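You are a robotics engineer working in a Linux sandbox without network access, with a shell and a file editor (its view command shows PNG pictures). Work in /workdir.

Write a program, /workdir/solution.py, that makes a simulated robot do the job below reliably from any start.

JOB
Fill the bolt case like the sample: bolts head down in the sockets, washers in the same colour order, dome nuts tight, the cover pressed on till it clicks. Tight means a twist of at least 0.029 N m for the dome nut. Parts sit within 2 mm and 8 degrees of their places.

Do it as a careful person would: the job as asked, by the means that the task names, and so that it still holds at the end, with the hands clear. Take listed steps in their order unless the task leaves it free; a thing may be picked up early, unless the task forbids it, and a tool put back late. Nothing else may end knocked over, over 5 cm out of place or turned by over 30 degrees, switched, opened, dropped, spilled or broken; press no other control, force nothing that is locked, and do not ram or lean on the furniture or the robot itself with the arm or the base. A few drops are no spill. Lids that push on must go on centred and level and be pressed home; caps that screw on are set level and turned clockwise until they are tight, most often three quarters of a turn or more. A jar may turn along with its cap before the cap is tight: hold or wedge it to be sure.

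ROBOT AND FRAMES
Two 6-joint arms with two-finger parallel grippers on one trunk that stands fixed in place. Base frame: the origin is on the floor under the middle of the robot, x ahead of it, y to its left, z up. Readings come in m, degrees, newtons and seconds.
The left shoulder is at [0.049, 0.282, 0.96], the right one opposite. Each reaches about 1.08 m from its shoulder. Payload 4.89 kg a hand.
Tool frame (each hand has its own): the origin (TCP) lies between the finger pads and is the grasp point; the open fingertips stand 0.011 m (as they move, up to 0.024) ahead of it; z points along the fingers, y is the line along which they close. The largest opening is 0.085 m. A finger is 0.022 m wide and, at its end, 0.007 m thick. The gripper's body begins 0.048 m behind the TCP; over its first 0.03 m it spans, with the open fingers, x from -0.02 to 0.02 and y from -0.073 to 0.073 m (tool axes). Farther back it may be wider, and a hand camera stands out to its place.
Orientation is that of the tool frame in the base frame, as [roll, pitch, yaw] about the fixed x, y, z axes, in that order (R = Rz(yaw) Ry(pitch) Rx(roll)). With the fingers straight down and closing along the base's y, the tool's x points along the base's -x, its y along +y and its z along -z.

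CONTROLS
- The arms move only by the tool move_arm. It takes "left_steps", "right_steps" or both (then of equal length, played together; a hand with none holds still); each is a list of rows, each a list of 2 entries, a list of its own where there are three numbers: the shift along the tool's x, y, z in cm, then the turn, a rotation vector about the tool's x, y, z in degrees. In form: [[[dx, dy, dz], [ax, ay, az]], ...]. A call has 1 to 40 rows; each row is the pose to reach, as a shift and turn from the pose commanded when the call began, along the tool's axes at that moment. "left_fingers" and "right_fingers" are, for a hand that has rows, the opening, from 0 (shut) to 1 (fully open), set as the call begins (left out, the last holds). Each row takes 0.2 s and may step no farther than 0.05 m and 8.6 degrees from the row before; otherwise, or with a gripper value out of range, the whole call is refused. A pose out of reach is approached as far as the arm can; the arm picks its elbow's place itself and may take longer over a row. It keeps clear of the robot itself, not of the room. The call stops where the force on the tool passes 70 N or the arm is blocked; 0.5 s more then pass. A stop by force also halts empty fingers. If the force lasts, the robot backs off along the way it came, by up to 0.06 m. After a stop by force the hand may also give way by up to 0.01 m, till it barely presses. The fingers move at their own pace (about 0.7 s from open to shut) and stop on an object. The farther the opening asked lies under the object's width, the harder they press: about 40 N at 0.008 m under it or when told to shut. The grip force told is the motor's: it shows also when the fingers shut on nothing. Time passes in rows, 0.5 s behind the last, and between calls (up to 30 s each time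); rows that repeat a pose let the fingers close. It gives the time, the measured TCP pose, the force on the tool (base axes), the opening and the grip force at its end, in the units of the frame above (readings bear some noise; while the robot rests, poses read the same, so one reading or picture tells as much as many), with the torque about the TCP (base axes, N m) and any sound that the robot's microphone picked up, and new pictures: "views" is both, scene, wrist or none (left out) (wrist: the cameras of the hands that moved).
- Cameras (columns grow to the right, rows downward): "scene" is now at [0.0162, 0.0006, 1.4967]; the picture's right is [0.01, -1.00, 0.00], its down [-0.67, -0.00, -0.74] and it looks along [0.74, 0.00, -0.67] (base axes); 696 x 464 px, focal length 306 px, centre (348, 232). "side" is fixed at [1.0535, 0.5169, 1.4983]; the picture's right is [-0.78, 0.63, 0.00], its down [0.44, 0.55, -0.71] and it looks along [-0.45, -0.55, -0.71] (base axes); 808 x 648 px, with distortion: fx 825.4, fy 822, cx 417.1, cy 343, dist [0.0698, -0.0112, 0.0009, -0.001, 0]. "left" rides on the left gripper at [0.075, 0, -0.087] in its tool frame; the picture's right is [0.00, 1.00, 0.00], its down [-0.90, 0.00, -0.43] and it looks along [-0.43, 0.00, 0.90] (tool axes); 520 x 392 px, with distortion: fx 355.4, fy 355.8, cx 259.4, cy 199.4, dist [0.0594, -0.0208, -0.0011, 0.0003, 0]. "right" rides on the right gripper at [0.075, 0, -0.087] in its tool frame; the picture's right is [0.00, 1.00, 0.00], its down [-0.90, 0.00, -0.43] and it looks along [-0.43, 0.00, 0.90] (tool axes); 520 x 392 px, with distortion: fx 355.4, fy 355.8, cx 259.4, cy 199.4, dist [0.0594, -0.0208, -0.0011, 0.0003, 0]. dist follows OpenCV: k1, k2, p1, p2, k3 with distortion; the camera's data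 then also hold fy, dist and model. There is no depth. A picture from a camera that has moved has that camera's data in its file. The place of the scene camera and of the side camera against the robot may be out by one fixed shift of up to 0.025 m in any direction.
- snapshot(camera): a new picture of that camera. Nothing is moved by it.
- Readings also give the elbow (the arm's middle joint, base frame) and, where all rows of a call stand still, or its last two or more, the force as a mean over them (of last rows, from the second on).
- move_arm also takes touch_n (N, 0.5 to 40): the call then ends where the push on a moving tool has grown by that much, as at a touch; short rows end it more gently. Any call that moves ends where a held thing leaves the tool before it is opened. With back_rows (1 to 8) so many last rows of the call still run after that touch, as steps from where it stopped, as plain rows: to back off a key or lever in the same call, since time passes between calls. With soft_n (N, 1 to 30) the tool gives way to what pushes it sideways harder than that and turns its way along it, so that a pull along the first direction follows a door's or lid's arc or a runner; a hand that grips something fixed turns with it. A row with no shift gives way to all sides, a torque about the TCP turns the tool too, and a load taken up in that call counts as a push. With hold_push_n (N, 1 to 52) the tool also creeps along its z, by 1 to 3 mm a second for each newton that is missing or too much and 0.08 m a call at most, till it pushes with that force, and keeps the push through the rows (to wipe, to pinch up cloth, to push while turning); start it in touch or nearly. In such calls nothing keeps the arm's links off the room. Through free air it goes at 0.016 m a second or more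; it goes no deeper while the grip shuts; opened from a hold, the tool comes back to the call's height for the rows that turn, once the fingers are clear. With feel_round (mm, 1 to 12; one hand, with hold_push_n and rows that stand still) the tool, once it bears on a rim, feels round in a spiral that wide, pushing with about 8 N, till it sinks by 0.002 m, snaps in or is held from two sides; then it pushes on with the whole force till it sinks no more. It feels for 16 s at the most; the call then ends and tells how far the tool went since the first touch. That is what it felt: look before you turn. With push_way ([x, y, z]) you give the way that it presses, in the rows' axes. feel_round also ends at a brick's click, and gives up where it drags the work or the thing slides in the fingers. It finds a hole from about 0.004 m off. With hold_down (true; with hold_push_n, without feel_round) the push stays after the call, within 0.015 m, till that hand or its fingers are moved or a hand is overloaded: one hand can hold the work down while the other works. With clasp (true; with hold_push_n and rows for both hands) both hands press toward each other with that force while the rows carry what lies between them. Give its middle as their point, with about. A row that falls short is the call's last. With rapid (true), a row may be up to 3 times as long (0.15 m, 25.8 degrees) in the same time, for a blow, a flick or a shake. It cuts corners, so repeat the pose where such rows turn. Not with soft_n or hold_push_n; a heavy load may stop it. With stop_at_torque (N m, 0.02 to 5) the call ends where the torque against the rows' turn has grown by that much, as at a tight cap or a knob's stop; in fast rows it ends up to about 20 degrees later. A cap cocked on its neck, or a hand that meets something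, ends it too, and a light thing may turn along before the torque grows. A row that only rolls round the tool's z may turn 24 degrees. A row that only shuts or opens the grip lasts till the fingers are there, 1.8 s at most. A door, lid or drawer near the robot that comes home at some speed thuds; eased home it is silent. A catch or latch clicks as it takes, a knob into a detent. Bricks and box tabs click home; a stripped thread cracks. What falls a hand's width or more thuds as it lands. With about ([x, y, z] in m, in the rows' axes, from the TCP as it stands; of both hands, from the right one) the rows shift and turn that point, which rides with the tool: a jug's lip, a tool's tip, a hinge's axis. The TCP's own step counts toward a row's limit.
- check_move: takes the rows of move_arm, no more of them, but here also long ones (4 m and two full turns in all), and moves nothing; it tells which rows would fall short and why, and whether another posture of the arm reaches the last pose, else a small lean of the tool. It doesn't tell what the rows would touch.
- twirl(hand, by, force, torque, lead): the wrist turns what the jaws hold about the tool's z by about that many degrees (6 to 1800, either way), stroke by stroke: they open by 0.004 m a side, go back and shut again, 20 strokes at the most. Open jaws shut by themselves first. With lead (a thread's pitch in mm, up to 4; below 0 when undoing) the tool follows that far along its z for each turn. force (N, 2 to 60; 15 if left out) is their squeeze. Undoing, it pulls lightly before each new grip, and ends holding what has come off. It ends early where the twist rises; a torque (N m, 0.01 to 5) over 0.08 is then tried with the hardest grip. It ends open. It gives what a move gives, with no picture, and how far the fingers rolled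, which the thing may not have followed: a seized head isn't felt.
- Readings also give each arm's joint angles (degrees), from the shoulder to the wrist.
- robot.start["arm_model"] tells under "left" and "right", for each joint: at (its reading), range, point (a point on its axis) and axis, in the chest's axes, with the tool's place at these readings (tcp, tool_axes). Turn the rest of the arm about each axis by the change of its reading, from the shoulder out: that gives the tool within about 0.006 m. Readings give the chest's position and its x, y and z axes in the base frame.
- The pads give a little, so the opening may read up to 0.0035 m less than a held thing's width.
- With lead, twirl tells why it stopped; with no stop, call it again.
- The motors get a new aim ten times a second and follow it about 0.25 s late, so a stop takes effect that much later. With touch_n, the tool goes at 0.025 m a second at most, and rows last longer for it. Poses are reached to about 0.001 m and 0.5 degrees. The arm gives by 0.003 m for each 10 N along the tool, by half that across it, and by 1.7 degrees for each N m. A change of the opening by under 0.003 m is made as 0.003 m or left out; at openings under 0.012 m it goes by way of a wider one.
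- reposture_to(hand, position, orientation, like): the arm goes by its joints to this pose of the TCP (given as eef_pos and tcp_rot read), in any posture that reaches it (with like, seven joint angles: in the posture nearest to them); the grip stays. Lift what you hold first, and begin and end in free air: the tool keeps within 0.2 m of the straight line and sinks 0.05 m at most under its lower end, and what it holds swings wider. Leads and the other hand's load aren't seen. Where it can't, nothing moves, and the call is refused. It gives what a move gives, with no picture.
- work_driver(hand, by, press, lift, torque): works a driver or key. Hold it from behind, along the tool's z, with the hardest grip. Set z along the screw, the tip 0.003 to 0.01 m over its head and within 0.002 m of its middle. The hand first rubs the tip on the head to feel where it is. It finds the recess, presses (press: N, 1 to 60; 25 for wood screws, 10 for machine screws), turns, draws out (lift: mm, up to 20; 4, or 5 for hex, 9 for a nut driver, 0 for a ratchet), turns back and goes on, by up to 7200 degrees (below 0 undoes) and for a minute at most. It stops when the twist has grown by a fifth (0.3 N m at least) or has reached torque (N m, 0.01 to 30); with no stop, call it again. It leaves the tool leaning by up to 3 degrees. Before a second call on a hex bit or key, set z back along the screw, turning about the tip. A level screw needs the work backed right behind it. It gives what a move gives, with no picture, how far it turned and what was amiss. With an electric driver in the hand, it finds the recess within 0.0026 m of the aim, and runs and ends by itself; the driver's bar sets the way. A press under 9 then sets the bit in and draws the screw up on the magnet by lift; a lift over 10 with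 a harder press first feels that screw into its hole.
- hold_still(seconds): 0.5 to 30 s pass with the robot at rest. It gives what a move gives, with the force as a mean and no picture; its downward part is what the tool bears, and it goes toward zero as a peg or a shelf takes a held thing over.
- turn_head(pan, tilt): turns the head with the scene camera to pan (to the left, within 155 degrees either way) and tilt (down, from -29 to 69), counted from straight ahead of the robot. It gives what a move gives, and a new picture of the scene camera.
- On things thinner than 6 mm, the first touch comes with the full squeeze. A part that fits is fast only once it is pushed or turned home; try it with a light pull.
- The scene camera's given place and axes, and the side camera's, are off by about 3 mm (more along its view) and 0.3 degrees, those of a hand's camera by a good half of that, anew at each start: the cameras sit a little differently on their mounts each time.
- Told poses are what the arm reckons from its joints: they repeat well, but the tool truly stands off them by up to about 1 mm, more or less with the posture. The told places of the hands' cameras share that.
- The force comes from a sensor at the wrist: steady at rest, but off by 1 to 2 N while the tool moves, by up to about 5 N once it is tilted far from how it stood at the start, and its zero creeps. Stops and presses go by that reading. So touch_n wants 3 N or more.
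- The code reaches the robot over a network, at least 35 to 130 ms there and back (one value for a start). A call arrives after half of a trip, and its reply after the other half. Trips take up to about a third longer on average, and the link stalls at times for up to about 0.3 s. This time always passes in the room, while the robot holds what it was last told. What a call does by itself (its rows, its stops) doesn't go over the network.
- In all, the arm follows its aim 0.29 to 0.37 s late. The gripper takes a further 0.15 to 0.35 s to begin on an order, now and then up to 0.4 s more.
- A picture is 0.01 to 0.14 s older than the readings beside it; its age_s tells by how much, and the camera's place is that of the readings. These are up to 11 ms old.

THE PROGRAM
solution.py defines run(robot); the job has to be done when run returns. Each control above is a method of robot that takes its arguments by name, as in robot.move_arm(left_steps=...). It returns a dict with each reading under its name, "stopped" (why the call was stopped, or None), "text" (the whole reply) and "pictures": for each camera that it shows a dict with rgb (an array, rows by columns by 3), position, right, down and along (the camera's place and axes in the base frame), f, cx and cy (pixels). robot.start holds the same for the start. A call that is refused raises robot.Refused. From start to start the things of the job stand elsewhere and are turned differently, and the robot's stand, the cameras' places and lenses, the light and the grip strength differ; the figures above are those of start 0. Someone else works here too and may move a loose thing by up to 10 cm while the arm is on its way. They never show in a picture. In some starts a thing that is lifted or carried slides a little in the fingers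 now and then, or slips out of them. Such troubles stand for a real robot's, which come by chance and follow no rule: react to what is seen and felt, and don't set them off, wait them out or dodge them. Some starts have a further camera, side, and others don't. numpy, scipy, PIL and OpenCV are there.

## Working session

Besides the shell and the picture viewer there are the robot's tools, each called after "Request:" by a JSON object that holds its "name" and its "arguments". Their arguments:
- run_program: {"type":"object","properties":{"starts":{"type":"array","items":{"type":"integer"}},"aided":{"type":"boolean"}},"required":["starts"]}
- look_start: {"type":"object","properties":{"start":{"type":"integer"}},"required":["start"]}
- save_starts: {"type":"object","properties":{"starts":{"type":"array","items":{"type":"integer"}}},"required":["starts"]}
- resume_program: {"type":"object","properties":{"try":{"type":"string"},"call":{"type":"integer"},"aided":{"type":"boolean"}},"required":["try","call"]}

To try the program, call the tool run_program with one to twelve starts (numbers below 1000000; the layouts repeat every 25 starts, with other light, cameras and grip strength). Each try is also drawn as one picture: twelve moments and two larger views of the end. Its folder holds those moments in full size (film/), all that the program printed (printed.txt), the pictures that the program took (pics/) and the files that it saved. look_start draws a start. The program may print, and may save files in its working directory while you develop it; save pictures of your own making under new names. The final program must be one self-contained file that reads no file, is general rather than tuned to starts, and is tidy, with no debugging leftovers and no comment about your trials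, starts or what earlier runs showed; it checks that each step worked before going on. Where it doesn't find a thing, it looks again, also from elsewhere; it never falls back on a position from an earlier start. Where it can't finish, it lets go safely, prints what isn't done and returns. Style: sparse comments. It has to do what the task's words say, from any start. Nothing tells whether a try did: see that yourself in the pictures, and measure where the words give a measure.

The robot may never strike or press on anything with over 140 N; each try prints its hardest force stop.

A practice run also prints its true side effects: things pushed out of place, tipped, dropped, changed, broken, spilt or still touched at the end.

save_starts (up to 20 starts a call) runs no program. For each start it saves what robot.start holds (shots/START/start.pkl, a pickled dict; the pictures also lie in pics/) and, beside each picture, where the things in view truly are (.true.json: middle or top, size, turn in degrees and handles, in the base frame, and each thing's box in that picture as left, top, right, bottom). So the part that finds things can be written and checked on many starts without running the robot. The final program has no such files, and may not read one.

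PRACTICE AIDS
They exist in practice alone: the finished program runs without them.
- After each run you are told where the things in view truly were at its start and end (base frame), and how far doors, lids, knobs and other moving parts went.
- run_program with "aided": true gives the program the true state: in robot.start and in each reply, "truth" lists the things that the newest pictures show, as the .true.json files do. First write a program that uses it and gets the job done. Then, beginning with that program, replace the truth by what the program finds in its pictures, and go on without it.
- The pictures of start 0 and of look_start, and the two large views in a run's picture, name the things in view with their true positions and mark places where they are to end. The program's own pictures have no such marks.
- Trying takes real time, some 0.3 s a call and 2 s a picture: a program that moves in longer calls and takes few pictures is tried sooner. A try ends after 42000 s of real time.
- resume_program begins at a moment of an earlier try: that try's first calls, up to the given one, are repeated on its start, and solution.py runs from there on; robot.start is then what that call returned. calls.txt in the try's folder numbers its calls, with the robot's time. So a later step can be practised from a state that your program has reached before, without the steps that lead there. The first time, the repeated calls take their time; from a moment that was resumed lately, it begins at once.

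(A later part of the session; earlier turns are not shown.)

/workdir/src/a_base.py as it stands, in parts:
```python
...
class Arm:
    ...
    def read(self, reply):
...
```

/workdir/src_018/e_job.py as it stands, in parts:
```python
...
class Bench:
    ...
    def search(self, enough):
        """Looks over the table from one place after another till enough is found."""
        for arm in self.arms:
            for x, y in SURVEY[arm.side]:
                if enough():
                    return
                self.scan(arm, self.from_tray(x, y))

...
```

Request:
{"name": "run_program", "arguments": {"starts": [1,2,4,12,13,18], "aided": true}}

```text
start 1: the program ran to its end; ended at 1249 s after 527 calls; force stops 0; side effects: none; picture: runs/023_start1/film.png
truly, at the start (base frame, m): short plate bolt middle [0.837, 0.061, 0.808], turned -94.0 degrees; blue trim washer middle [0.915, 0.105, 0.803], turned -131.0 degrees; short plate bolt middle [0.683, 0.088, 0.808], turned 82.0 degrees; red trim washer middle [0.756, 0.052, 0.803], turned -7.0 degrees; short plate bolt middle [0.71, 0.164, 0.808], turned -148.0 degrees; purple trim washer middle [0.897, 0.038, 0.803], turned -68.0 degrees; short plate bolt middle [0.878, 0.077, 0.808], turned 40.0 degrees; green trim washer middle [0.744, 0.117, 0.803], turned -45.0 degrees; dome nut middle [0.762, -0.336, 0.806], turned -81.0 degrees; dome nut middle [0.87, -0.277, 0.806], turned 122.0 degrees; dome nut middle [0.832, -0.253, 0.806], turned 130.0 degrees; dome nut middle [0.766, -0.246, 0.806], turned -117.0 degrees; clear case cover middle [0.691, -0.128, 0.817], turned 79.0 degrees; bolt case tray middle [0.8, -0.105, 0.81], turned -90.0 degrees
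truly, at the end (base frame, m): short plate bolt middle [0.8, -0.048, 0.821], turned 27.0 degrees; blue trim washer middle [0.801, -0.048, 0.82], turned -13.0 degrees; short plate bolt middle [0.8, -0.124, 0.821], turned -32.0 degrees; red trim washer middle [0.8, -0.085, 0.82], turned -146.0 degrees; short plate bolt middle [0.8, -0.162, 0.821], turned 27.0 degrees; purple trim washer middle [0.8, -0.124, 0.82], turned -173.0 degrees; short plate bolt middle [0.8, -0.086, 0.821], turned -94.0 degrees; green trim washer middle [0.8, -0.162, 0.82], turned 112.0 degrees; dome nut middle [0.8, -0.162, 0.829], turned 111.0 degrees; dome nut middle [0.8, -0.048, 0.829], turned -125.0 degrees; dome nut middle [0.8, -0.124, 0.829], turned 42.0 degrees; dome nut middle [0.8, -0.086, 0.829], turned 109.0 degrees; clear case cover middle [0.8, -0.105, 0.824], turned 90.0 degrees
truly, parts that move: parcel scale tare button slides from 0 (shut) to 2 (open) mm: -0 at the start, -0 to -0 on the way, -0 at the end
The case is filled and closed.

start 2: the program ran to its end; ended at 474 s after 132 calls; force stops 0; side effects: none; picture: runs/023_start2/film.png
truly, at the start (base frame, m): short plate bolt middle [0.833, 0.203, 0.808], turned 121.0 degrees; blue trim washer middle [0.746, 0.175, 0.803], turned 81.0 degrees; short plate bolt middle [0.677, 0.217, 0.808], turned 168.0 degrees; red trim washer middle [0.695, -0.213, 0.803], turned 168.0 degrees; short plate bolt middle [0.893, 0.197, 0.808], turned -120.0 degrees; purple trim washer middle [0.687, 0.132, 0.803], turned -166.0 degrees; short plate bolt middle [0.901, -0.162, 0.808], turned 154.0 degrees; green trim washer middle [0.793, 0.284, 0.803], turned -128.0 degrees; dome nut middle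 [0.737, -0.167, 0.806], turned 64.0 degrees; dome nut middle [0.869, -0.235, 0.806], turned 37.0 degrees; dome nut middle [0.768, -0.229, 0.806], turned 64.0 degrees; dome nut middle [0.866, -0.133, 0.806], turned 162.0 degrees; clear case cover middle [0.708, -0.029, 0.817], turned -93.0 degrees; bolt case tray middle [0.8, -0.005, 0.81], turned -90.0 degrees; finished sample middle [0.895, -0.005, 0.834], turned -90.0 degrees
truly, at the end (base frame, m): short plate bolt middle [0.8, -0.024, 0.821], turned 90.0 degrees; blue trim washer middle [0.746, 0.175, 0.803], turned 81.0 degrees; short plate bolt middle [0.8, -0.062, 0.821], turned 151.0 degrees; red trim washer middle [0.695, -0.213, 0.803], turned 168.0 degrees; short plate bolt middle [0.8, 0.052, 0.821], turned -151.0 degrees; purple trim washer middle [0.801, -0.025, 0.82], turned -119.0 degrees; short plate bolt middle [0.8, 0.014, 0.821], turned -151.0 degrees; green trim washer middle [0.801, -0.062, 0.82], turned -143.0 degrees; dome nut middle [0.737, -0.167, 0.806], turned 64.0 degrees; dome nut middle [0.869, -0.235, 0.806], turned 37.0 degrees; dome nut middle [0.768, -0.229, 0.806], turned 64.0 degrees; dome nut middle [0.866, -0.133, 0.806], turned 162.0 degrees; clear case cover middle [0.708, -0.029, 0.817], turned -93.0 degrees
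truly, parts that move: parcel scale tare button slides from 0 (shut) to 2 (open) mm: -0 at the start, -0 to -0 on the way, -0 at the end
Stopped: the washer was not where it had been. Not done: washer 3, washer 4, nut 1, nut 2, nut 3, nut 4, set the cover on, press the cover home.

start 4: the program ran to its end; ended at 1190 s after 505 calls; force stops 0; side effects: none; picture: runs/023_start4/film.png
truly, at the start (base frame, m): short plate bolt middle [0.892, 0.211, 0.808], turned -103.0 degrees; blue trim washer middle [0.888, 0.352, 0.803], turned -178.0 degrees; short plate bolt middle [0.728, 0.299, 0.808], turned 174.0 degrees; red trim washer middle [0.766, 0.322, 0.803], turned -28.0 degrees; short plate bolt middle [0.92, 0.26, 0.808], turned -75.0 degrees; purple trim washer middle [0.792, 0.252, 0.803], turned -44.0 degrees; short plate bolt middle [0.789, 0.2, 0.808], turned -64.0 degrees; green trim washer middle [0.73, 0.155, 0.803], turned 19.0 degrees; dome nut middle [0.848, -0.118, 0.806], turned -47.0 degrees; dome nut middle [0.809, -0.136, 0.806], turned -10.0 degrees; dome nut middle [0.77, 0.152, 0.806], turned 79.0 degrees; dome nut middle [0.927, 0.191, 0.806], turned -146.0 degrees; clear case cover middle [0.755, 0.023, 0.817], turned -100.0 degrees
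truly, at the end (base frame, m): short plate bolt middle [0.85, 0.102, 0.821], turned 145.0 degrees; blue trim washer middle [0.85, 0.102, 0.82], turned 43.0 degrees; short plate bolt middle [0.85, -0.012, 0.821], turned -152.0 degrees; red trim washer middle [0.851, 0.064, 0.82], turned 136.0 degrees; short plate bolt middle [0.85, 0.026, 0.821], turned 148.0 degrees; purple trim washer middle [0.851, 0.026, 0.82], turned 177.0 degrees; short plate bolt middle [0.85, 0.064, 0.821], turned 86.0 degrees; green trim washer middle [0.85, -0.012, 0.82], turned 52.0 degrees; dome nut middle [0.85, 0.102, 0.829], turned 170.0 degrees; dome nut middle [0.85, 0.064, 0.829], turned -109.0 degrees; dome nut middle [0.85, -0.012, 0.829], turned 128.0 degrees; dome nut middle [0.85, 0.026, 0.829], turned 132.0 degrees; clear case cover middle [0.757, 0.023, 0.817], turned -99.0 degrees
truly, parts that move: parcel scale tare button slides from 0 (shut) to 2 (open) mm: -0 at the start, -0 to -0 on the way, -0 at the end; navy box lid turns from 0 (shut) to 150 (open) degrees: -0 at the start, -0 to -0 on the way, -0 at the end
Stopped: the cover slid in the fingers. Not done: set the cover on, press the cover home.

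start 12: the program ran to its end; ended at 1199 s after 510 calls; force stops 0; side effects: none; picture: runs/023_start12/film.png
truly, at the start (base frame, m): short plate bolt middle [0.753, 0.045, 0.808], turned -176.0 degrees; blue trim washer middle [0.813, -0.137, 0.803], turned -128.0 degrees; short plate bolt middle [0.901, 0.16, 0.808], turned 78.0 degrees; red trim washer middle [0.951, 0.287, 0.803], turned 132.0 degrees; short plate bolt middle [0.769, -0.047, 0.808], turned -162.0 degrees; purple trim washer middle [0.877, 0.292, 0.803], turned 97.0 degrees; short plate bolt middle [0.88, 0.206, 0.808], turned 26.0 degrees; green trim washer middle [0.731, 0.205, 0.803], turned 71.0 degrees; dome nut middle [0.782, -0.008, 0.806], turned 41.0 degrees; dome nut middle [0.731, 0.014, 0.806], turned 73.0 degrees; dome nut middle [0.767, -0.102, 0.806], turned 63.0 degrees; dome nut middle [0.855, -0.149, 0.806], turned -115.0 degrees; clear case cover middle [0.805, 0.32, 0.817], turned -101.0 degrees; bolt case tray middle [0.85, 0.045, 0.81], turned -90.0 degrees
truly, at the end (base frame, m): short plate bolt middle [0.85, 0.063, 0.821], turned -33.0 degrees; blue trim washer middle [0.85, 0.101, 0.82], turned 63.0 degrees; short plate bolt middle [0.85, 0.101, 0.821], turned -93.0 degrees; red trim washer middle [0.851, 0.063, 0.82], turned -133.0 degrees; short plate bolt middle [0.85, -0.013, 0.821], turned -32.0 degrees; purple trim washer middle [0.85, 0.025, 0.82], turned 79.0 degrees; short plate bolt middle [0.85, 0.025, 0.821], turned 32.0 degrees; green trim washer middle [0.851, -0.012, 0.82], turned -176.0 degrees; dome nut middle [0.85, 0.063, 0.829], turned 151.0 degrees; dome nut middle [0.85, 0.025, 0.829], turned 73.0 degrees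; dome nut middle [0.85, -0.013, 0.829], turned -170.0 degrees; dome nut middle [0.85, 0.101, 0.829], turned 43.0 degrees; clear case cover middle [0.85, 0.044, 0.824], turned -90.0 degrees
truly, parts that move: parcel scale tare button slides from 0 (shut) to 2 (open) mm: -0 at the start, -0 to -0 on the way, -0 at the end; navy box lid turns from 0 (shut) to 150 (open) degrees: -0 at the start, -0 to -0 on the way, -0 at the end
The case is filled and closed.

start 13: the program ran to its end; ended at 1149 s after 492 calls; force stops 0; side effects: none; picture: runs/023_start13/film.png
truly, at the start (base frame, m): short plate bolt middle [0.805, 0.246, 0.808], turned 135.0 degrees; blue trim washer middle [0.783, 0.134, 0.803], turned -154.0 degrees; short plate bolt middle [0.853, -0.249, 0.808], turned 125.0 degrees; red trim washer middle [0.82, 0.182, 0.803], turned -92.0 degrees; short plate bolt middle [0.721, -0.06, 0.808], turned -137.0 degrees; purple trim washer middle [0.909, 0.196, 0.803], turned 71.0 degrees; short plate bolt middle [0.879, 0.156, 0.808], turned -44.0 degrees; green trim washer middle [0.968, 0.097, 0.803], turned -19.0 degrees; dome nut middle [0.732, -0.021, 0.806], turned 0.0 degrees; dome nut middle [0.783, -0.093, 0.806], turned -114.0 degrees; dome nut middle [0.774, -0.305, 0.806], turned 103.0 degrees; dome nut middle [0.764, -0.227, 0.806], turned 69.0 degrees; clear case cover middle [0.848, 0.053, 0.817], turned 20.0 degrees; bolt case tray middle [0.85, -0.105, 0.81], turned -90.0 degrees; finished sample middle [0.945, -0.105, 0.834], turned -90.0 degrees
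truly, at the end (base frame, m): short plate bolt middle [0.85, -0.048, 0.821], turned -94.0 degrees; blue trim washer middle [0.85, -0.048, 0.82], turned 11.0 degrees; short plate bolt middle [0.85, -0.124, 0.821], turned -32.0 degrees; red trim washer middle [0.85, -0.086, 0.82], turned 73.0 degrees; short plate bolt middle [0.85, -0.162, 0.821], turned 28.0 degrees; purple trim washer middle [0.85, -0.124, 0.82], turned -134.0 degrees; short plate bolt middle [0.85, -0.086, 0.821], turned 145.0 degrees; green trim washer middle [0.851, -0.162, 0.82], turned 99.0 degrees; dome nut middle [0.85, -0.086, 0.829], turned 140.0 degrees; dome nut middle [0.85, -0.124, 0.829], turned 21.0 degrees; dome nut middle [0.85, -0.162, 0.829], turned -113.0 degrees; dome nut middle [0.85, -0.048, 0.829], turned -144.0 degrees; clear case cover middle [0.846, 0.046, 0.817], turned 20.0 degrees
truly, parts that move: parcel scale tare button slides from 0 (shut) to 2 (open) mm: -0 at the start, -0 to -0 on the way, -0 at the end; navy box lid turns from 0 (shut) to 150 (open) degrees: -0 at the start, -0 to -0 on the way, -0 at the end
Stopped: the right arm stopped in row 17 (right hand): the held thing left the tool; the commanded pose is now the measured one. Not done: set the cover on, press the cover home.

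start 18: the program ran to its end; ended at 1041 s after 416 calls; force stops 0; side effects: none; picture: runs/023_start18/film.png
truly, at the start (base frame, m): short plate bolt middle [0.926, 0.059, 0.808], turned 179.0 degrees; blue trim washer middle [0.907, 0.096, 0.803], turned 92.0 degrees; short plate bolt middle [0.775, -0.187, 0.808], turned -85.0 degrees; red trim washer middle [0.868, 0.204, 0.803], turned 137.0 degrees; short plate bolt middle [0.953, -0.245, 0.808], turned -141.0 degrees; purple trim washer middle [0.938, 0.157, 0.803], turned -84.0 degrees; short plate bolt middle [0.871, 0.167, 0.808], turned 40.0 degrees; green trim washer middle [0.894, 0.057, 0.803], turned -167.0 degrees; dome nut middle [0.808, -0.197, 0.806], turned 123.0 degrees; dome nut middle [0.836, -0.159, 0.806], turned -22.0 degrees; dome nut middle [0.824, -0.231, 0.806], turned -106.0 degrees; dome nut middle [0.885, -0.244, 0.806], turned 98.0 degrees; clear case cover middle [0.82, -0.029, 0.817], turned 87.0 degrees
truly, at the end (base frame, m): short plate bolt middle [0.9, -0.048, 0.821], turned 150.0 degrees; blue trim washer middle [0.9, -0.048, 0.82], turned 93.0 degrees; short plate bolt middle [0.9, -0.162, 0.821], turned 28.0 degrees; red trim washer middle [0.9, -0.086, 0.82], turned -9.0 degrees; short plate bolt middle [0.9, -0.124, 0.821], turned -93.0 degrees; purple trim washer middle [0.901, -0.124, 0.82], turned -27.0 degrees; short plate bolt middle [0.9, -0.086, 0.821], turned -96.0 degrees; green trim washer middle [0.901, -0.162, 0.82], turned -85.0 degrees; dome nut middle [0.9, -0.086, 0.829], turned -7.0 degrees; dome nut middle [0.836, -0.159, 0.806], turned -22.0 degrees; dome nut middle [0.9, -0.124, 0.829], turned -20.0 degrees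; dome nut middle [0.9, -0.162, 0.829], turned -138.0 degrees; clear case cover middle [0.82, -0.029, 0.817], turned 87.0 degrees
truly, parts that move: parcel scale tare button slides from 0 (shut) to 2 (open) mm: -0 at the start, -0 to -0 on the way, -0 at the end; navy box lid turns from 0 (shut) to 150 (open) degrees: -0 at the start, -0 to -0 on the way, -0 at the end
Stopped: a nut is out of reach. Not done: nut 4, set the cover on, press the cover home.
```

```bash
cd /workdir; for s in 1 2 4 12 13 18; do echo "--- $s"; grep -E 'MISHAP|STOPPED|HEARD|real time|relay|felt' runs/023_start$s/debug.txt | cut -c1-160; done; grep -h -A1 -B3 'MISHAP.*slid' runs/023_start{1,12,13,18,2}/debug.txt | grep -v blob | cut -c1-200 | head -60
```

```text
--- 1
[68] MISHAP the bolt was not where it had been
[466] MISHAP the cover slid in the fingers
[476] MISHAP the cover slid in the fingers
[486] MISHAP the cover slid in the fingers
[496] MISHAP the cover slid in the fingers
[506] MISHAP the cover slid in the fingers
[525] HEARD snap
[527] real time 1870
--- 2
[117] MISHAP the washer was not where it had been
[119] MISHAP the washer was not where it had been
[121] MISHAP the washer was not where it had been
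[123] MISHAP the washer was not where it had been
[125] MISHAP the washer was not where it had been
[127] MISHAP the washer was not where it had been
[129] MISHAP the washer was not where it had been
[131] MISHAP the washer was not where it had been
[132] real time 530.5
--- 4
[288] MISHAP the nut was not where it had been
[429] MISHAP the cover slid in the fingers
[439] MISHAP the cover slid in the fingers
[449] MISHAP the cover slid in the fingers
[459] MISHAP the cover slid in the fingers
[469] MISHAP the cover slid in the fingers
[479] MISHAP the cover slid in the fingers
[489] MISHAP the cover slid in the fingers
[499] MISHAP the cover slid in the fingers
[505] real time 1736
--- 12
[86] MISHAP there is no room to grip the bolt
[485] MISHAP the cover slid in the fingers
[508] HEARD snap
[510] real time 1825
--- 13
[426] MISHAP the cover slid in the fingers
[436] MISHAP the cover slid in the fingers
[446] MISHAP the cover slid in the fingers
[456] MISHAP the cover slid in the fingers
[466] MISHAP the cover slid in the fingers
[476] MISHAP the cover slid in the fingers
[486] MISHAP the cover slid in the fingers
[487] STOPPED stopped in row 17 (right hand): the held thing left the tool; the commanded pose is now the measured one
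[487] MISHAP the right arm stopped in row 17 (right hand): the held thing left the tool; the commanded pose is now the measured one
[492] real time 1543
--- 18
[36] MISHAP the grip missed the bolt
[38] MISHAP the bolt was not where it had been
[108] relay to [0.7697 0.0054 0.7989]
[132] MISHAP the washer was not where it had been
[225] MISHAP the nut was not where it had been
[341] MISHAP the nut was not where it had been
[343] MISHAP the nut was not where it had been
[409] MISHAP a nut is out of reach
[409] MISHAP a nut is out of reach
[410] MISHAP a nut is out of reach
[411] MISHAP a nut is out of reach
[412] MISHAP a nut is out of reach
[413] MISHAP a nut is out of reach
[414] MISHAP a nut is out of reach
[415] MISHAP a nut is out of reach
[416] real time 1564
[465]   grip 48.8 11.9
[466]    match 0.7158 0.693
[466]   in hand -3.4 48.8 [ 799.8 -105.2  846. ] wash(800,-86,820 y-147 t0) bolt(800,-87,821 y-94 t0) nut(800,-87,829 y108 t0) cove(800,-105,864 y90 t0)
[466] MISHAP the cover slid in the fingers
[471] pick cover [ 690.8 -128.   799.4] yaw -11 sh 0.66 hue 0 b 0.00 right 12.71 0 78.72 90.09
--
[475]   grip 48.8 10.3
[476]    match 0.7564 1.122
[476]   in hand -1.1 48.8 [ 799.6 -105.4  846.2] bolt(800,-125,821 y-32 t0) wash(800,-86,820 y-147 t0) wash(800,-125,820 y-173 t0) bolt(800,-87,821 y-94 t0) nut(800,-125,829 y42 t0) nut(800,-87,829 y1
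[476] MISHAP the cover slid in the fingers
[481] pick cover [ 690.1 -128.7  799.4] yaw -11 sh 0.65 hue 0 b 0.00 right 12.71 0 78.7 90.09
--
[485]   grip 48.8 10.6
[486]    match 0.5692 0.7217
[486]   in hand 1.7 48.8 [ 799.7 -104.4  846.9] wash(800,-86,820 y-147 t0) bolt(800,-87,821 y-94 t0) nut(800,-87,829 y108 t0) cove(800,-104,864 y90 t0)
[486] MISHAP the cover slid in the fingers
[491] pick cover [ 690.2 -128.2  799.4] yaw -11 sh 0.62 hue 0 b 0.00 right 12.71 0 78.75 90.09
--
[495]   grip 48.8 10.2
[496]    match 0.5109 1.489
[496]   in hand 5.5 48.8 [ 800.2 -104.5  846. ] wash(800,-86,820 y-147 t0) bolt(800,-87,821 y-94 t0) nut(800,-87,829 y108 t0) cove(800,-104,864 y90 t0)
[496] MISHAP the cover slid in the fingers
[501] pick cover [ 689.5 -128.1  799.4] yaw -11 sh 0.64 hue 0 b 0.00 right 12.73 0 79.05 90.09
--
[505]   grip 48.8 10.6
[506]    match 0.5264 0.7268
[506]   in hand 5.8 48.8 [ 799.5 -105.2  846.8] wash(800,-86,820 y-147 t0) bolt(800,-87,821 y-94 t0) nut(800,-87,829 y108 t0) cove(800,-105,864 y90 t0)
[506] MISHAP the cover slid in the fingers
[511] pick cover [ 689.5 -128.5  799.4] yaw -11 sh 0.64 hue 0 b 0.00 right 12.71 0 78.73 90.09
--
[484]   grip 49.2 9.5
[485]    match -0.5903 1.02
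[485]   in hand 2.4 49.2 [849.5  44.9 845.9] bolt(850,63,821 y-33 t0) wash(850,63,820 y-133 t0) wash(849,25,820 y80 t0) bolt(850,25,821 y32 t0) nut(850,63,829 y151 t0) nut(850,25,829 y73 t0) cove(850,
[485] MISHAP the cover slid in the fingers
[490] pick cover [804.8 319.7 799.8] yaw -12 sh 0.57 hue 0 b 0.00 left 27.21 0 -101.6 -90.03
--
[425]   grip 48.3 18.5
[426]    match 0.5748 0.8365
[426]   in hand -3.8 48.3 [ 850.2 -104.7  846. ] bolt(850,-124,821 y-32 t0) wash(850,-124,820 y-134 t0) nut(850,-124,829 y21 t0) cove(850,-106,864 y90 t0)
[426] MISHAP the cover slid in the fingers
[431] pick cover [849.   52.9 798.9] yaw -70 sh 0.52 hue 0 b 0.00 right 15.92 5 19.71 90.08
--
[435]   grip 48.3 17.6
[436]    match 0.3118 0.8858
[436]   in hand 6 48.3 [ 849.8 -104.5  846.1] bolt(850,-124,821 y-32 t0) wash(850,-124,820 y-134 t0) nut(850,-124,829 y21 t0) cove(850,-106,864 y90 t0)
[436] MISHAP the cover slid in the fingers
[441] pick cover [849.8  53.8 798.9] yaw -70 sh 0.52 hue 0 b 0.00 right 15.91 5 19.8 90.08
--
[445]   grip 48.3 19.1
[446]    match 0.2407 1.466
[446]   in hand 5.7 48.3 [ 850.  -105.1  846.1] bolt(850,-124,821 y-32 t0) wash(850,-124,820 y-134 t0) nut(850,-124,829 y21 t0) cove(850,-106,864 y90 t1)
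[446] MISHAP the cover slid in the fingers
[451] pick cover [849.3  52.5 798.9] yaw -70 sh 0.52 hue 0 b 0.00 right 15.89 5 20.07 90.08
--
[455]   grip 48.3 18
[456]    match 0.02704 1.029
[456]   in hand 1.9 48.3 [ 850.8 -105.1  845.7] bolt(850,-124,821 y-32 t0) wash(850,-124,820 y-134 t0) nut(850,-124,829 y21 t0) cove(851,-107,864 y90 t1)
[456] MISHAP the cover slid in the fingers
[461] pick cover [850.3  52.7 798.9] yaw -70 sh 0.52 hue 0 b 0.00 right 15.88 5 20.17 90.08
--
```

```bash
cd /workdir && grep -E '^\[(11[5-9]|12[01])\]' runs/023_start2/debug.txt | grep -vE 'blob (nut|bolt).* sh 0\.[0-4]' | cut -c1-170; echo; grep -E 'tight|nut top' runs/023_start{1,18}/debug.txt | sed 's/wash([^)]*)//; s/runs.023_//; s/.debug.txt//' | cut -c1-170
```

```text
[115]   washer [ 0.3381 -0.3682  0.    ] 0.4139 -83.77 bolt(800,-24,821 y90 t0) wash(801,-25,820 y-119 t0)
[115] == washer 3 370.8
[115] pick washer [ 692.6 -211.1  799.6] yaw 0 sh 0.57 hue 2 b 0.00 left 1.905 0 -30 -15
[116]   look washer [ 694.6 -213.3  799.5] yaw 0 sh 0.29 hue -1 b 0.00
[117]       blob washer [ 694.9 -213.4  799.5] yaw 0 sh 0.64 hue 1 b 0.00
[117]       blob nut [ 737.4 -166.8  799.5] yaw 11 sh 0.71 hue 0 b -0.14
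[117]       blob nut [ 768.  -228.4  799.5] yaw 4 sh 0.67 hue 0 b -0.12
[117]       blob nut [ 866.6 -133.1  799.5] yaw -3 sh 0.76 hue 0 b -0.20
[117]       blob nut [ 868.8 -235.3  799.5] yaw 42 sh 0.69 hue 0 b -0.25
[117] MISHAP the washer was not where it had been
[117] pick washer [ 694.9 -213.4  799.5] yaw 0 sh 0.64 hue 1 b 0.00 left 1.907 0 -30 -15
[118]   look washer [ 694.7 -213.2  799.5] yaw 0 sh 0.31 hue 0 b 0.00
[119]       blob washer [ 694.7 -213.2  799.5] yaw 0 sh 0.66 hue 1 b 0.00
[119]       blob nut [ 737.4 -166.8  799.5] yaw 9 sh 0.74 hue 0 b -0.18
[119]       blob nut [ 768.1 -228.2  799.5] yaw 4 sh 0.72 hue 0 b -0.18
[119]       blob nut [ 866.5 -133.1  799.5] yaw 31 sh 0.72 hue 0 b -0.23
[119]       blob nut [ 868.6 -235.1  799.5] yaw 41 sh 0.70 hue 0 b -0.20
[119] MISHAP the washer was not where it had been
[119] pick washer [ 694.7 -213.2  799.5] yaw 0 sh 0.66 hue 1 b 0.00 left 1.907 0 -30 -15
[120]   look washer [ 694.7 -213.4  799.5] yaw 0 sh 0.33 hue 0 b 0.00
[121]       blob washer [ 694.6 -213.5  799.5] yaw 0 sh 0.65 hue 2 b 0.00
[121]       blob nut [ 737.  -167.1  799.5] yaw 7 sh 0.74 hue 0 b -0.15
[121]       blob nut [ 767.5 -228.6  799.5] yaw 1 sh 0.65 hue 0 b -0.08
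[121]       blob nut [ 866.6 -133.1  799.5] yaw 14 sh 0.75 hue 0 b -0.30
[121]       blob nut [ 868.7 -235.2  799.5] yaw 42 sh 0.72 hue 0 b -0.29
[121] MISHAP the washer was not where it had been
[121] pick washer [ 694.6 -213.5  799.5] yaw 0 sh 0.65 hue 2 b 0.00 left 1.908 0 -30 -15

start1:[212]    tight -0.3514 0 [-1.5 -3.5 17. ] [ 0.3816 -0.4665 -1.1736] bolt(800,-162,821 y-155 t0)  nut(800,-162,830 y-34 t0)
start1:[218]    tight -10.22 1 [-3.9  0.5 17.2] [-0.1621  0.3597 -1.3738] bolt(800,-162,821 y154 t0)  nut(800,-162,829 y-121 t0)
start1:[224]    tight 12.88 2 [-0.8 -1.4 18.3] [ 0.7527  0.0207 -1.2734] bolt(800,-162,821 y86 t0)  nut(800,-162,829 y170 t0)
start1:[230]    tight 9.432 3 [-3.2 -3.3 18.4] [ 0.3769 -0.5256 -1.3734] bolt(801,-162,821 y12 t3)  nut(801,-161,829 y96 t3)
start1:[235]   nut top 18.19 bolt(800,-162,821 y26 t0)  nut(800,-162,829 y110 t0)
start1:[278]    tight -27.72 1 [-1.1  0.2 16.7] [ 0.4344  0.044  -1.1736] bolt(802,-123,823 y91 t16)  nut(804,-122,831 y-144 t16)
start1:[284]    tight 6.659 1 [-2.3 -2.2 17.7] [ 0.3498 -0.1021 -1.2735] bolt(801,-125,821 y82 t5)  nut(802,-125,830 y163 t5)
start1:[290]    tight 16.26 2 [-3.8  1.  17.2] [ 0.1533  1.2039 -1.3738] bolt(800,-125,821 y26 t0)  nut(800,-125,829 y101 t0)
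start1:[296]    tight 19.44 3 [ 0.3 -1.6 18.2] [ 0.5929  0.0219 -1.3738] bolt(800,-125,821 y-33 t0)  nut(800,-125,829 y41 t0)
start1:[301]   nut top 18.08 bolt(800,-124,821 y-32 t0)  nut(800,-124,829 y42 t0)
start1:[342]    tight 7.385 0 [-0.4 -1.6 16.4] [ 0.708  -0.0888 -1.2738]  bolt(800,-87,821 y23 t1) nut(800,-86,830 y-75 t1)
start1:[348]    tight -16.56 1 [-2.  -2.3 18.2] [ 0.548   0.1333 -1.273 ]  bolt(800,-86,821 y-25 t0) nut(799,-86,829 y-168 t0)
start1:[354]    tight 4.715 1 [-2.3 -1.5 18.4] [ 0.1596 -0.4542 -1.1735]  bolt(801,-86,821 y-99 t3) nut(801,-86,830 y117 t3)
start1:[360]    tight 8.254 1 [-2.4  0.1 18.6] [ 1.077   0.1693 -1.1736]  bolt(800,-87,821 y-172 t0) nut(800,-87,829 y43 t0)
start1:[366]    tight 8.065 1 [-1.2 -0.9 17.3] [ 0.8002 -0.2943 -1.0738]  bolt(801,-86,821 y127 t1) nut(801,-86,829 y-27 t1)
start1:[372]    tight 3.385 1 [-1.9  0.5 18.9] [ 0.422   0.6442 -1.2734]  bolt(800,-87,821 y57 t0) nut(800,-87,829 y-101 t0)
start1:[378]    tight -9.301 2 [-2.4  2.7 18.4] [ 0.9652  0.6403 -1.3735]  bolt(800,-87,821 y-25 t0) nut(800,-87,829 y178 t0)
start1:[384]    tight 16.48 3 [-3.2  3.6 17.2] [ 0.1142  0.9353 -1.4731]  bolt(800,-87,821 y-94 t0) nut(800,-87,829 y108 t0)
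start1:[389]   nut top 18.1  bolt(800,-87,821 y-94 t0) nut(800,-86,829 y108 t0)
start1:[432]    tight 7.011 0 [-0.1  1.  16.4] [ 0.5098  0.3088 -1.2738] bolt(800,-49,821 y-96 t0)  nut(800,-49,830 y163 t0)
start1:[438]    tight 5.775 0 [-2.7  3.2 18.6] [-0.2598  1.3144 -1.2736] bolt(800,-49,821 y-122 t0)  nut(800,-49,829 y91 t0)
start1:[444]    tight -12.05 1 [-1.   3.  18.3] [ 0.3581  0.0502 -1.3735] bolt(800,-49,821 y154 t0)  nut(800,-49,829 y5 t0)
start1:[450]    tight 11.56 2 [-4.   2.9 16.7] [ 0.1059  0.5743 -1.2728] bolt(800,-49,821 y85 t0)  nut(800,-49,829 y-67 t0)
start1:[456]    tight 19.31 3 [-3.8  2.9 17.6] [ 0.5895  0.5846 -1.1737] bolt(800,-49,821 y27 t0)  nut(800,-49,829 y-126 t0)
start1:[461]   nut top 18.09 bolt(800,-49,821 y27 t0)  nut(800,-49,829 y-126 t0)
start18:[194]    tight 4.246 0 [-2.1 -0.9 18.3] [ 0.3117 -0.1717 -1.0555] bolt(900,-162,821 y-96 t0)  nut(900,-162,830 y147 t0)
start18:[200]    tight -18.47 1 [-2.  -2.  18.3] [ 0.3416 -0.4063 -1.0555] bolt(900,-162,821 y-146 t0)  nut(900,-162,829 y55 t0)
start18:[206]    tight 8.822 1 [-1.3 -1.1 19.2] [ 0.5149 -0.35   -1.255 ] bolt(901,-161,822 y143 t6)  nut(901,-161,830 y-21 t6)
start18:[212]    tight 10.7 2 [-2.1 -3.6 16.4] [ 0.6475 -0.5575 -1.0552] bolt(900,-162,821 y76 t1)  nut(900,-162,829 y-89 t1)
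start18:[218]    tight 25.6 3 [-4.4 -2.  18.3] [ 0.2948 -0.419  -0.9555] bolt(900,-162,821 y27 t0)  nut(900,-162,829 y-139 t0)
start18:[223]   nut top 18.6 bolt(900,-162,821 y27 t0)  nut(900,-162,829 y-139 t0)
start18:[274]    tight 2.2 0 [-0.8 -1.4 17.6] [ 0.4846 -0.2457 -1.0552] bolt(900,-124,821 y-156 t0)  nut(900,-124,830 y-33 t0)
start18:[280]    tight 1.707 0 [ 0.2  0.7 17.4] [ 0.3375  0.5009 -1.1552] bolt(900,-124,821 y166 t1)  nut(901,-124,829 y-111 t1)
start18:[286]    tight 4.536 0 [ 0.2 -1.1 18. ] [ 0.5078 -0.4102 -0.9555] bolt(900,-124,821 y92 t0)  nut(900,-124,829 y174 t0)
start18:[292]    tight 4.02 0 [-1.4 -1.3 17.6] [ 0.1397 -0.0373 -1.0554] bolt(900,-124,821 y21 t2)  nut(900,-124,830 y102 t2)
start18:[298]    tight 24.53 1 [-1.8  0.5 17.8] [ 0.2534  0.5329 -1.155 ] bolt(900,-124,821 y-33 t0)  nut(900,-124,829 y46 t0)
start18:[304]    tight 8.22 1 [-1.8 -2.  18.3] [ 0.246  -0.4626 -0.9554] bolt(901,-124,821 y-107 t2)  nut(901,-124,830 y-27 t2)
start18:[310]    tight 7.747 1 [-2.2 -1.5 18.1] [ 0.4198  0.0661 -0.9555] bolt(900,-124,821 y-167 t1)  nut(900,-124,829 y-97 t1)
start18:[316]    tight 5.119 1 [-3.5 -0.2 18.3] [ 0.0388  0.4415 -0.955 ] bolt(899,-124,821 y117 t1)  nut(899,-124,829 y-173 t1)
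start18:[322]    tight -6.268 1 [-3.5 -1.1 17.9] [-0.1408 -0.3712 -0.9554] bolt(900,-125,821 y34 t0)  nut(900,-125,829 y107 t0)
start18:[328]    tight 13.38 2 [-0.7 -1.7 18.3] [ 0.1856 -0.1427 -0.9552] bolt(900,-124,821 y-35 t0)  nut(900,-124,829 y38 t0)
start18:[334]    tight 19.59 3 [-0.5 -1.5 15.9] [ 0.2382 -0.1723 -1.0554] bolt(900,-124,821 y-93 t0)  nut(900,-124,829 y-21 t0)
start18:[339]   nut top 18.51 bolt(900,-124,821 y-93 t0)  nut(900,-124,829 y-21 t0)
start18:[386]    tight 11.55 1 [-0.3 -2.7 18. ] [ 0.4322 -0.767  -1.4203]  bolt(900,-85,822 y29 t9) nut(900,-83,831 y-178 t9)
start18:[392]    tight 20.13 2 [-3.6 -1.9 17.8] [ 0.304   0.1717 -1.4205]  bolt(900,-86,821 y27 t0) nut(900,-86,829 y126 t0)
start18:[398]    tight 7.659 2 [ 0.5 -1.  18.2] [ 0.4438 -0.2978 -1.5207]  bolt(900,-86,821 y-37 t0) nut(900,-86,829 y53 t0)
start18:[404]    tight 14.98 3 [-3.  -3.  17.2] [ 0.0619  0.0326 -1.32  ]  bolt(900,-86,821 y-98 t0) nut(900,-86,829 y-10 t0)
start18:[409]   nut top 18.49  bolt(900,-86,821 y-96 t0) nut(900,-86,829 y-7 t0)
```

```bash
cd /workdir && grep -vE 'blob (nut|bolt).* sh 0\.[0-4]|press|stroke|match|tight|in hand' runs/023_start18/debug.txt | sed -n '1,400p' | awk -F'[][]' '($2>=28 && $2<=42) || ($2>=130 && $2<=135) || ($2>=222 && $2<=229) || ($2>=339 && $2<=346) || ($2>=408 && $2<=410) || !/^\[/' | cut -c1-150
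```

```text
[29] left table 0.7988 mount [-1.5  3.2 -0.9 -1.3  3.4  0.4] 0.165
[31] tray
-0.03714
bolt [ 773.  -189.2  798.9] yaw 34 sh 0.77 hue 0 b 0.37
nut [ 806.1 -199.   798.9] yaw 2 sh 0.55 hue 0 b -0.34
nut [ 822.9 -233.   798.9] yaw 18 sh 0.56 hue 0 b -0.28
nut [ 833.7 -161.1  798.9] yaw 39 sh 0.67 hue 0 b -0.20
nut [ 884.7 -245.9  798.9] yaw 27 sh 0.63 hue 0 b -0.52
bolt [ 951.1 -247.1  798.9] yaw 28 sh 0.86 hue 0 b 0.46
cover [817.8 -33.2 798.9] yaw -3 sh 0.69 hue 0 b 0.00
washer [864.9 198.9 798.9] yaw 0 sh 0.63 hue 1 b 0.00
bolt [867.4 161.9 798.9] yaw 41 sh 0.88 hue 0 b 0.37
washer [888.   53.1 798.9] yaw 0 sh 0.48 hue 148 b 0.00
washer [901.5  91.7 798.9] yaw 0 sh 0.52 hue -138 b 0.00
bolt [923.1  54.7 798.9] yaw -1 sh 0.86 hue 0 b 0.43
washer [934.3 151.6 798.9] yaw 0 sh 0.77 hue -94 b 0.00
bolt [1060.1  174.2  798.9] yaw 47 sh 0.52 hue 0 b 0.11
[31] == bolt 1 124.3
[31] pick bolt [ 773.  -189.2  798.9] yaw 34 sh 0.77 hue 0 b 0.37 right 0.8788 0 3.834 -0.03714
[32]   look bolt [ 774.7 -186.6  799.6] yaw 35 sh 0.74 hue 0 b 0.28
[35]   grip 0 17.1
[36] MISHAP the grip missed the bolt
[36] pick bolt [ 774.7 -186.6  799.6] yaw 35 sh 0.74 hue 0 b 0.28 right 0.815 0 5.349 -0.03714
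[37]   look bolt [ 773.6 -181.7  799.6] yaw 4 sh 0.08 hue 0 b 0.01
[38]       cover cover [819.1 -68.6 799.6] yaw -3 sh 0.46 hue 0 b 0.00
[38]       blob bolt [ 807.4 -268.   799.6] yaw 40 sh 0.85 hue 0 b 0.22
[38]       blob nut [ 807.9 -196.3  799.6] yaw 3 sh 0.73 hue 0 b -0.15
[38]       blob nut [ 824.4 -230.2  799.6] yaw 2 sh 0.74 hue 0 b -0.10
[38]       blob nut [ 836.8 -157.8  799.6] yaw 15 sh 0.70 hue 0 b -0.11
[38]       blob nut [ 886.2 -243.6  799.6] yaw 38 sh 0.75 hue 0 b -0.23
[38]       blob bolt [ 953.3 -244.5  799.6] yaw 41 sh 0.86 hue 0 b 0.25
[38] MISHAP the bolt was not where it had been
[38] pick bolt [ 807.4 -268.   799.6] yaw 40 sh 0.85 hue 0 b 0.22 right 1.293 0 9.922 -0.03714
[39]   look bolt [ 807.5 -267.9  799.6] yaw 44 sh 0.72 hue 0 b 0.26
[42]   grip 5.6 19.8
[131]   look washer [867.6 203.1 798.8] yaw 0 sh 0.34 hue -1 b 0.00
[132]       blob washer [866.7 203.5 798.8] yaw 0 sh 0.69 hue 1 b 0.00
[132]       blob washer [905.2  96.  798.8] yaw 0 sh 0.77 hue -138 b 0.00
[132] MISHAP the washer was not where it had been
[132] pick washer [866.7 203.5 798.8] yaw 0 sh 0.69 hue 1 b 0.00 left 23.76 20 0 -15
[133]   look washer [867.5 203.3 798.8] yaw 0 sh 0.35 hue -1 b 0.00
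[133]       blob washer [863.3 203.4 798.8] yaw 0 sh 0.27 hue -1 b 0.00
[223]   nut top 18.6 bolt(900,-162,821 y27 t0) wash(901,-162,820 y-86 t0) nut(900,-162,829 y-139 t0)
[223] == nut 2 588.3
[223] pick nut [ 807.9 -196.3  799.6] yaw 3 sh 0.73 hue 0 b -0.49 right 15.16 0 32.5 30
[224]   look nut [ 807.6 -196.5  799.6] yaw 6 sh 0.44 hue 0 b -0.18
[225]       blob nut [ 807.4 -196.1  799.6] yaw 3 sh 0.74 hue 0 b -0.08
[225]       blob nut [ 824.2 -230.3  799.6] yaw 17 sh 0.75 hue 0 b -0.16
[225]       blob nut [ 836.3 -158.   799.6] yaw 26 sh 0.73 hue 0 b -0.16
[225]       blob nut [1109.  -193.1  799.6] yaw 21 sh 0.53 hue 0 b -0.23
[225] MISHAP the nut was not where it had been
[225] pick nut [ 824.2 -230.3  799.6] yaw 17 sh 0.75 hue 0 b -0.54 right 15.02 0 -13.43 15
[226]   look nut [ 824.  -230.7  799.6] yaw 12 sh 0.55 hue 0 b -0.24
[226]       blob nut [ 807.5 -196.6  799.6] yaw 4 sh 0.53 hue 0 b -0.22
[229]   grip 10 21.6
[339]   nut top 18.51 bolt(900,-124,821 y-93 t0) wash(900,-124,820 y-27 t0) nut(900,-124,829 y-21 t0)
[339] == nut 3 828
[339] pick nut [ 807.5 -196.6  799.6] yaw 4 sh 0.53 hue 0 b -0.30 right 20.54 5 33.98 45
[340]   look nut [ 807.4 -196.4  799.6] yaw 4 sh 0.43 hue 0 b -0.19
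[341]       blob nut [ 807.6 -196.   799.6] yaw 6 sh 0.77 hue 0 b -0.09
[341]       blob nut [ 835.9 -157.8  799.6] yaw 36 sh 0.73 hue 0 b -0.17
[341]       blob nut [1110.4 -192.9  799.6] yaw 20 sh 0.50 hue 0 b -0.21
[341] MISHAP the nut was not where it had been
[341] pick nut [ 807.6 -196.   799.6] yaw 6 sh 0.77 hue 0 b -0.09 right 20.64 5 36.04 45
[342]   look nut [ 807.9 -196.6  799.6] yaw -4 sh 0.41 hue 0 b -0.17
[343]       blob nut [ 807.2 -196.2  799.6] yaw 4 sh 0.72 hue 0 b -0.04
[343]       blob nut [ 835.9 -157.9  799.6] yaw 28 sh 0.73 hue 0 b -0.17
[343]       blob nut [1109.  -193.3  799.6] yaw 20 sh 0.53 hue 0 b -0.23
[343] MISHAP the nut was not where it had been
[343] pick nut [ 807.2 -196.2  799.6] yaw 4 sh 0.72 hue 0 b -0.04 right 20.52 5 33.74 45
[344]   look nut [ 807.7 -196.5  799.6] yaw 2 sh 0.44 hue 0 b -0.17
[409]   nut top 18.49 wash(900,-86,820 y-9 t0) bolt(900,-86,821 y-96 t0) nut(900,-86,829 y-7 t0)
[409] == nut 4 1000
[409] MISHAP a nut is out of reach
[409] MISHAP a nut is out of reach
[410]       blob nut [ 836.  -157.4  799.6] yaw 20 sh 0.66 hue 0 b -0.06
[410]       blob nut [1109.4 -193.5  799.6] yaw 21 sh 0.50 hue 0 b -0.18
[410] MISHAP a nut is out of reach
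```

```bash
cd /workdir && grep -E '^\[(26[6-9]|27[0-9]|28[0-4])\]' runs/023_start1/debug.txt | sed 's/wash([^)]*)//' | cut -c1-170; echo; python - <<'E'
import re,glob
for d in sorted(glob.glob('runs/023_*')):
    L=open(d+'/debug.txt').read().split('\n')
    for i,l in enumerate(L):
        if ' tight ' in l:
            t=re.search(r'nut\(.*? t(\d+)\)',l)
            if t and int(t.group(1))>=3: print(d[9:],L[i-2][6:60],'|',L[i-1][6:60],'|',l[6:24],t.group(0))
E
grep -h 'cover cover\|look cover' runs/023_*/debug.txt runs/018*/debug.txt | awk '{print $1,$2,$4,$5,$6,$8,$9,$10,$11}' | awk '!s[substr($0,7,22)]++' | head -50; grep -E '^\[(48[3-9]|49[0-9])\]' runs/023_start13/debug.txt | cut -c1-150
```

```text
[266]    stroke 10 10 [-0.4 -0.9  0.2] [0.1206 0.0209 0.0263] bolt(800,-125,821 y83 t1)  nut(800,-125,831 y-74 t1)
[268]    stroke 11 10 [0.6 0.2 0.4] [0.0207 0.3005 0.1595] bolt(800,-125,821 y83 t0)  nut(800,-125,830 y166 t0)
[270]    stroke 12 10 [ 0.7 -0.1  0.7] [ 0.0208 -0.1995 -0.1071] bolt(800,-125,821 y83 t1)  nut(800,-125,830 y46 t1)
[272]    stroke 13 10 [0.9 0.9 0.2] [-0.0674  0.2445  0.1262] bolt(800,-125,821 y84 t1)  nut(800,-125,830 y-73 t1)
[275]    press 18 [ 799.9 -124.5  847.3] [-1.  -1.  16.9] None
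[277]    press 3 [ 799.8 -124.6  847.4] [ 1.6 -0.5  3.8] None
[278]    tight -27.72 1 [-1.1  0.2 16.7] [ 0.4344  0.044  -1.1736] bolt(802,-123,823 y91 t16)  nut(804,-122,831 y-144 t16)
[281]    press 18 [ 800.3 -124.5  847.2] [-1.4 -1.4 19. ] None
[283]    press 3 [ 799.8 -124.6  847.3] [ 1.1 -0.8  3.1] None
[284]    tight 6.659 1 [-2.3 -2.2 17.7] [ 0.3498 -0.1021 -1.2735] bolt(801,-125,821 y82 t5)  nut(802,-125,830 y163 t5)

start1    press 18 [ 800.2 -162.2  847.1] [-4.9 -2.4 18.9] No |    press 3 [ 799.8 -162.3  847.1] [ 1.  -2.   3.4] Non |    tight 9.432 3 [ nut(801,-161,829 y96 t3)
start1    press 18 [ 799.9 -124.5  847.3] [-1.  -1.  16.9] No |    press 3 [ 799.8 -124.6  847.4] [ 1.6 -0.5  3.8] Non |    tight -27.72 1  nut(804,-122,831 y-144 t16)
start1    press 18 [ 800.3 -124.5  847.2] [-1.4 -1.4 19. ] No |    press 3 [ 799.8 -124.6  847.3] [ 1.1 -0.8  3.1] Non |    tight 6.659 1 [ nut(802,-125,830 y163 t5)
start1    press 18 [800.5 -86.9 847.2] [-2.1 -1.5 18. ] None |    press 3 [799.4 -87.1 847.4] [1.6 0.1 3.6] None |    tight 4.715 1 [ nut(801,-86,830 y117 t3)
start13    press 18 [ 850.7 -123.4  847.7] [-3.3 -0.8 18.1] No |    press 3 [ 850.6 -124.   847.7] [-0.8  0.3  4. ] Non |    tight 9.923 1 [ nut(851,-123,830 y-76 t4)
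start18    press 18 [ 900.8 -161.1  847.6] [-5.6 -1.8 18.7] No |    press 3 [ 899.9 -162.2  847.4] [ 1.5 -0.6  3. ] Non |    tight 8.822 1 [ nut(901,-161,830 y-21 t6)
start18    press 18 [899.9 -84.5 848.4] [-0.7 -0.6 18.1] None |    press 3 [899.7 -85.9 848.3] [ 2.3 -0.3  3.8] None |    tight 11.55 1 [ nut(900,-83,831 y-178 t9)
start4    press 18 [850.   65.8 847.7] [-7.8  2.5 17.9] None |    press 3 [851.8  65.5 847.8] [0.4 0.9 3.4] None |    tight 11.45 2 [ nut(851,63,830 y-48 t3)
[5] cover [ 691.7 -130.6 yaw -12 sh 0.76
[462] look [ 690.6 -128.5 yaw -11 sh 0.66
[472] look [ 690.6 -128. yaw -11 sh 0.65
[482] look [ 689.9 -128.5 yaw -11 sh 0.62
[492] look [ 689.6 -128.2 yaw -11 sh 0.64
[502] look [ 689.4 -128.1 yaw -11 sh 0.64
[20] cover [802.1 318.3 800.6] -11 sh 0.75 hue
[21] cover [803.1 318.7 800.6] -11 sh 0.81 hue
[142] cover [805.7 320. 799.8] -11 sh 0.71 hue
[143] cover [805.1 319.8 799.8] -11 sh 0.78 hue
[144] cover [805.7 320.3 799.8] -11 sh 0.70 hue
[145] cover [805.6 319.8 799.8] -11 sh 0.79 hue
[481] look [805.3 319.9 799.8] -11 sh 0.57 hue
[491] look [804.7 319.4 799.8] -12 sh 0.56 hue
[18] cover [848.7 51. 796.9] -71 sh 0.70 hue
[19] cover [847.3 50.9 796.9] -71 sh 0.71 hue
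[422] look [848.6 53.2 798.9] -70 sh 0.52 hue
[432] look [849.5 53.3 798.9] -70 sh 0.52 hue
[442] look [849.3 52.5 798.9] -70 sh 0.52 hue
[452] look [849.7 52.5 798.9] -70 sh 0.52 hue
[462] look [849.7 53.1 798.9] -70 sh 0.52 hue
[472] look [849.3 53.4 798.9] -69 sh 0.51 hue
[482] look [848.8 53.2 798.9] -69 sh 0.51 hue
[18] cover [817.8 -33.2 798.9] -3 sh 0.69 hue
[38] cover [819.1 -68.6 799.6] -3 sh 0.46 hue
[5] cover [709.8 -29.2 798. yaw -3 sh 0.72
[98] cover [708.2 -29.6 799.6] -3 sh 0.76 hue
[100] cover [708.4 -29.1 799.6] -3 sh 0.73 hue
[103] cover [708.1 -28.9 799.6] -3 sh 0.75 hue
[7] cover [755.8 19.6 796. yaw -10 sh 0.72
[20] cover [775.8 113.5 796. yaw -10 sh 0.22
[425] look [755.2 23.2 799.6] -10 sh 0.57 hue
[435] look [755.2 23.3 799.6] -10 sh 0.57 hue
[445] look [755.7 22.7 799.6] -10 sh 0.59 hue
[455] look [755.8 22.8 799.6] -10 sh 0.57 hue
[465] look [756. 22.9 799.6] -10 sh 0.59 hue
[475] look [756. 22.7 799.6] -9 sh 0.58 hue
[485] look [756.5 23.1 799.6] -9 sh 0.59 hue
[495] look [756.6 22.8 799.6] -9 sh 0.59 hue
[18] cover [715.6 50.5 800.3] 4 sh 0.72 hue
[731] look [715.9 50.8 798.9] 4 sh 0.55 hue
[7] cover [811.3 45.3 800.3] -0 sh 0.72 hue
[20] cover [811.8 112.5 800.3] 0 sh 0.34 hue
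[485]   grip 48.3 19.2
[486]    match 0.7027 1.189
[486]   in hand -0.7 48.3 [ 849.9 -105.   846. ] bolt(850,-124,821 y-32 t0) wash(850,-124,820 y-134 t0) nut(850,-124,829 y21 t0) cove(850,-106,864 y90
[486] MISHAP the cover slid in the fingers
[487] STOPPED stopped in row 17 (right hand): the held thing left the tool; the commanded pose is now the measured one
[487] MISHAP the right arm stopped in row 17 (right hand): the held thing left the tool; the commanded pose is now the measured one
[492] real time 1543
```

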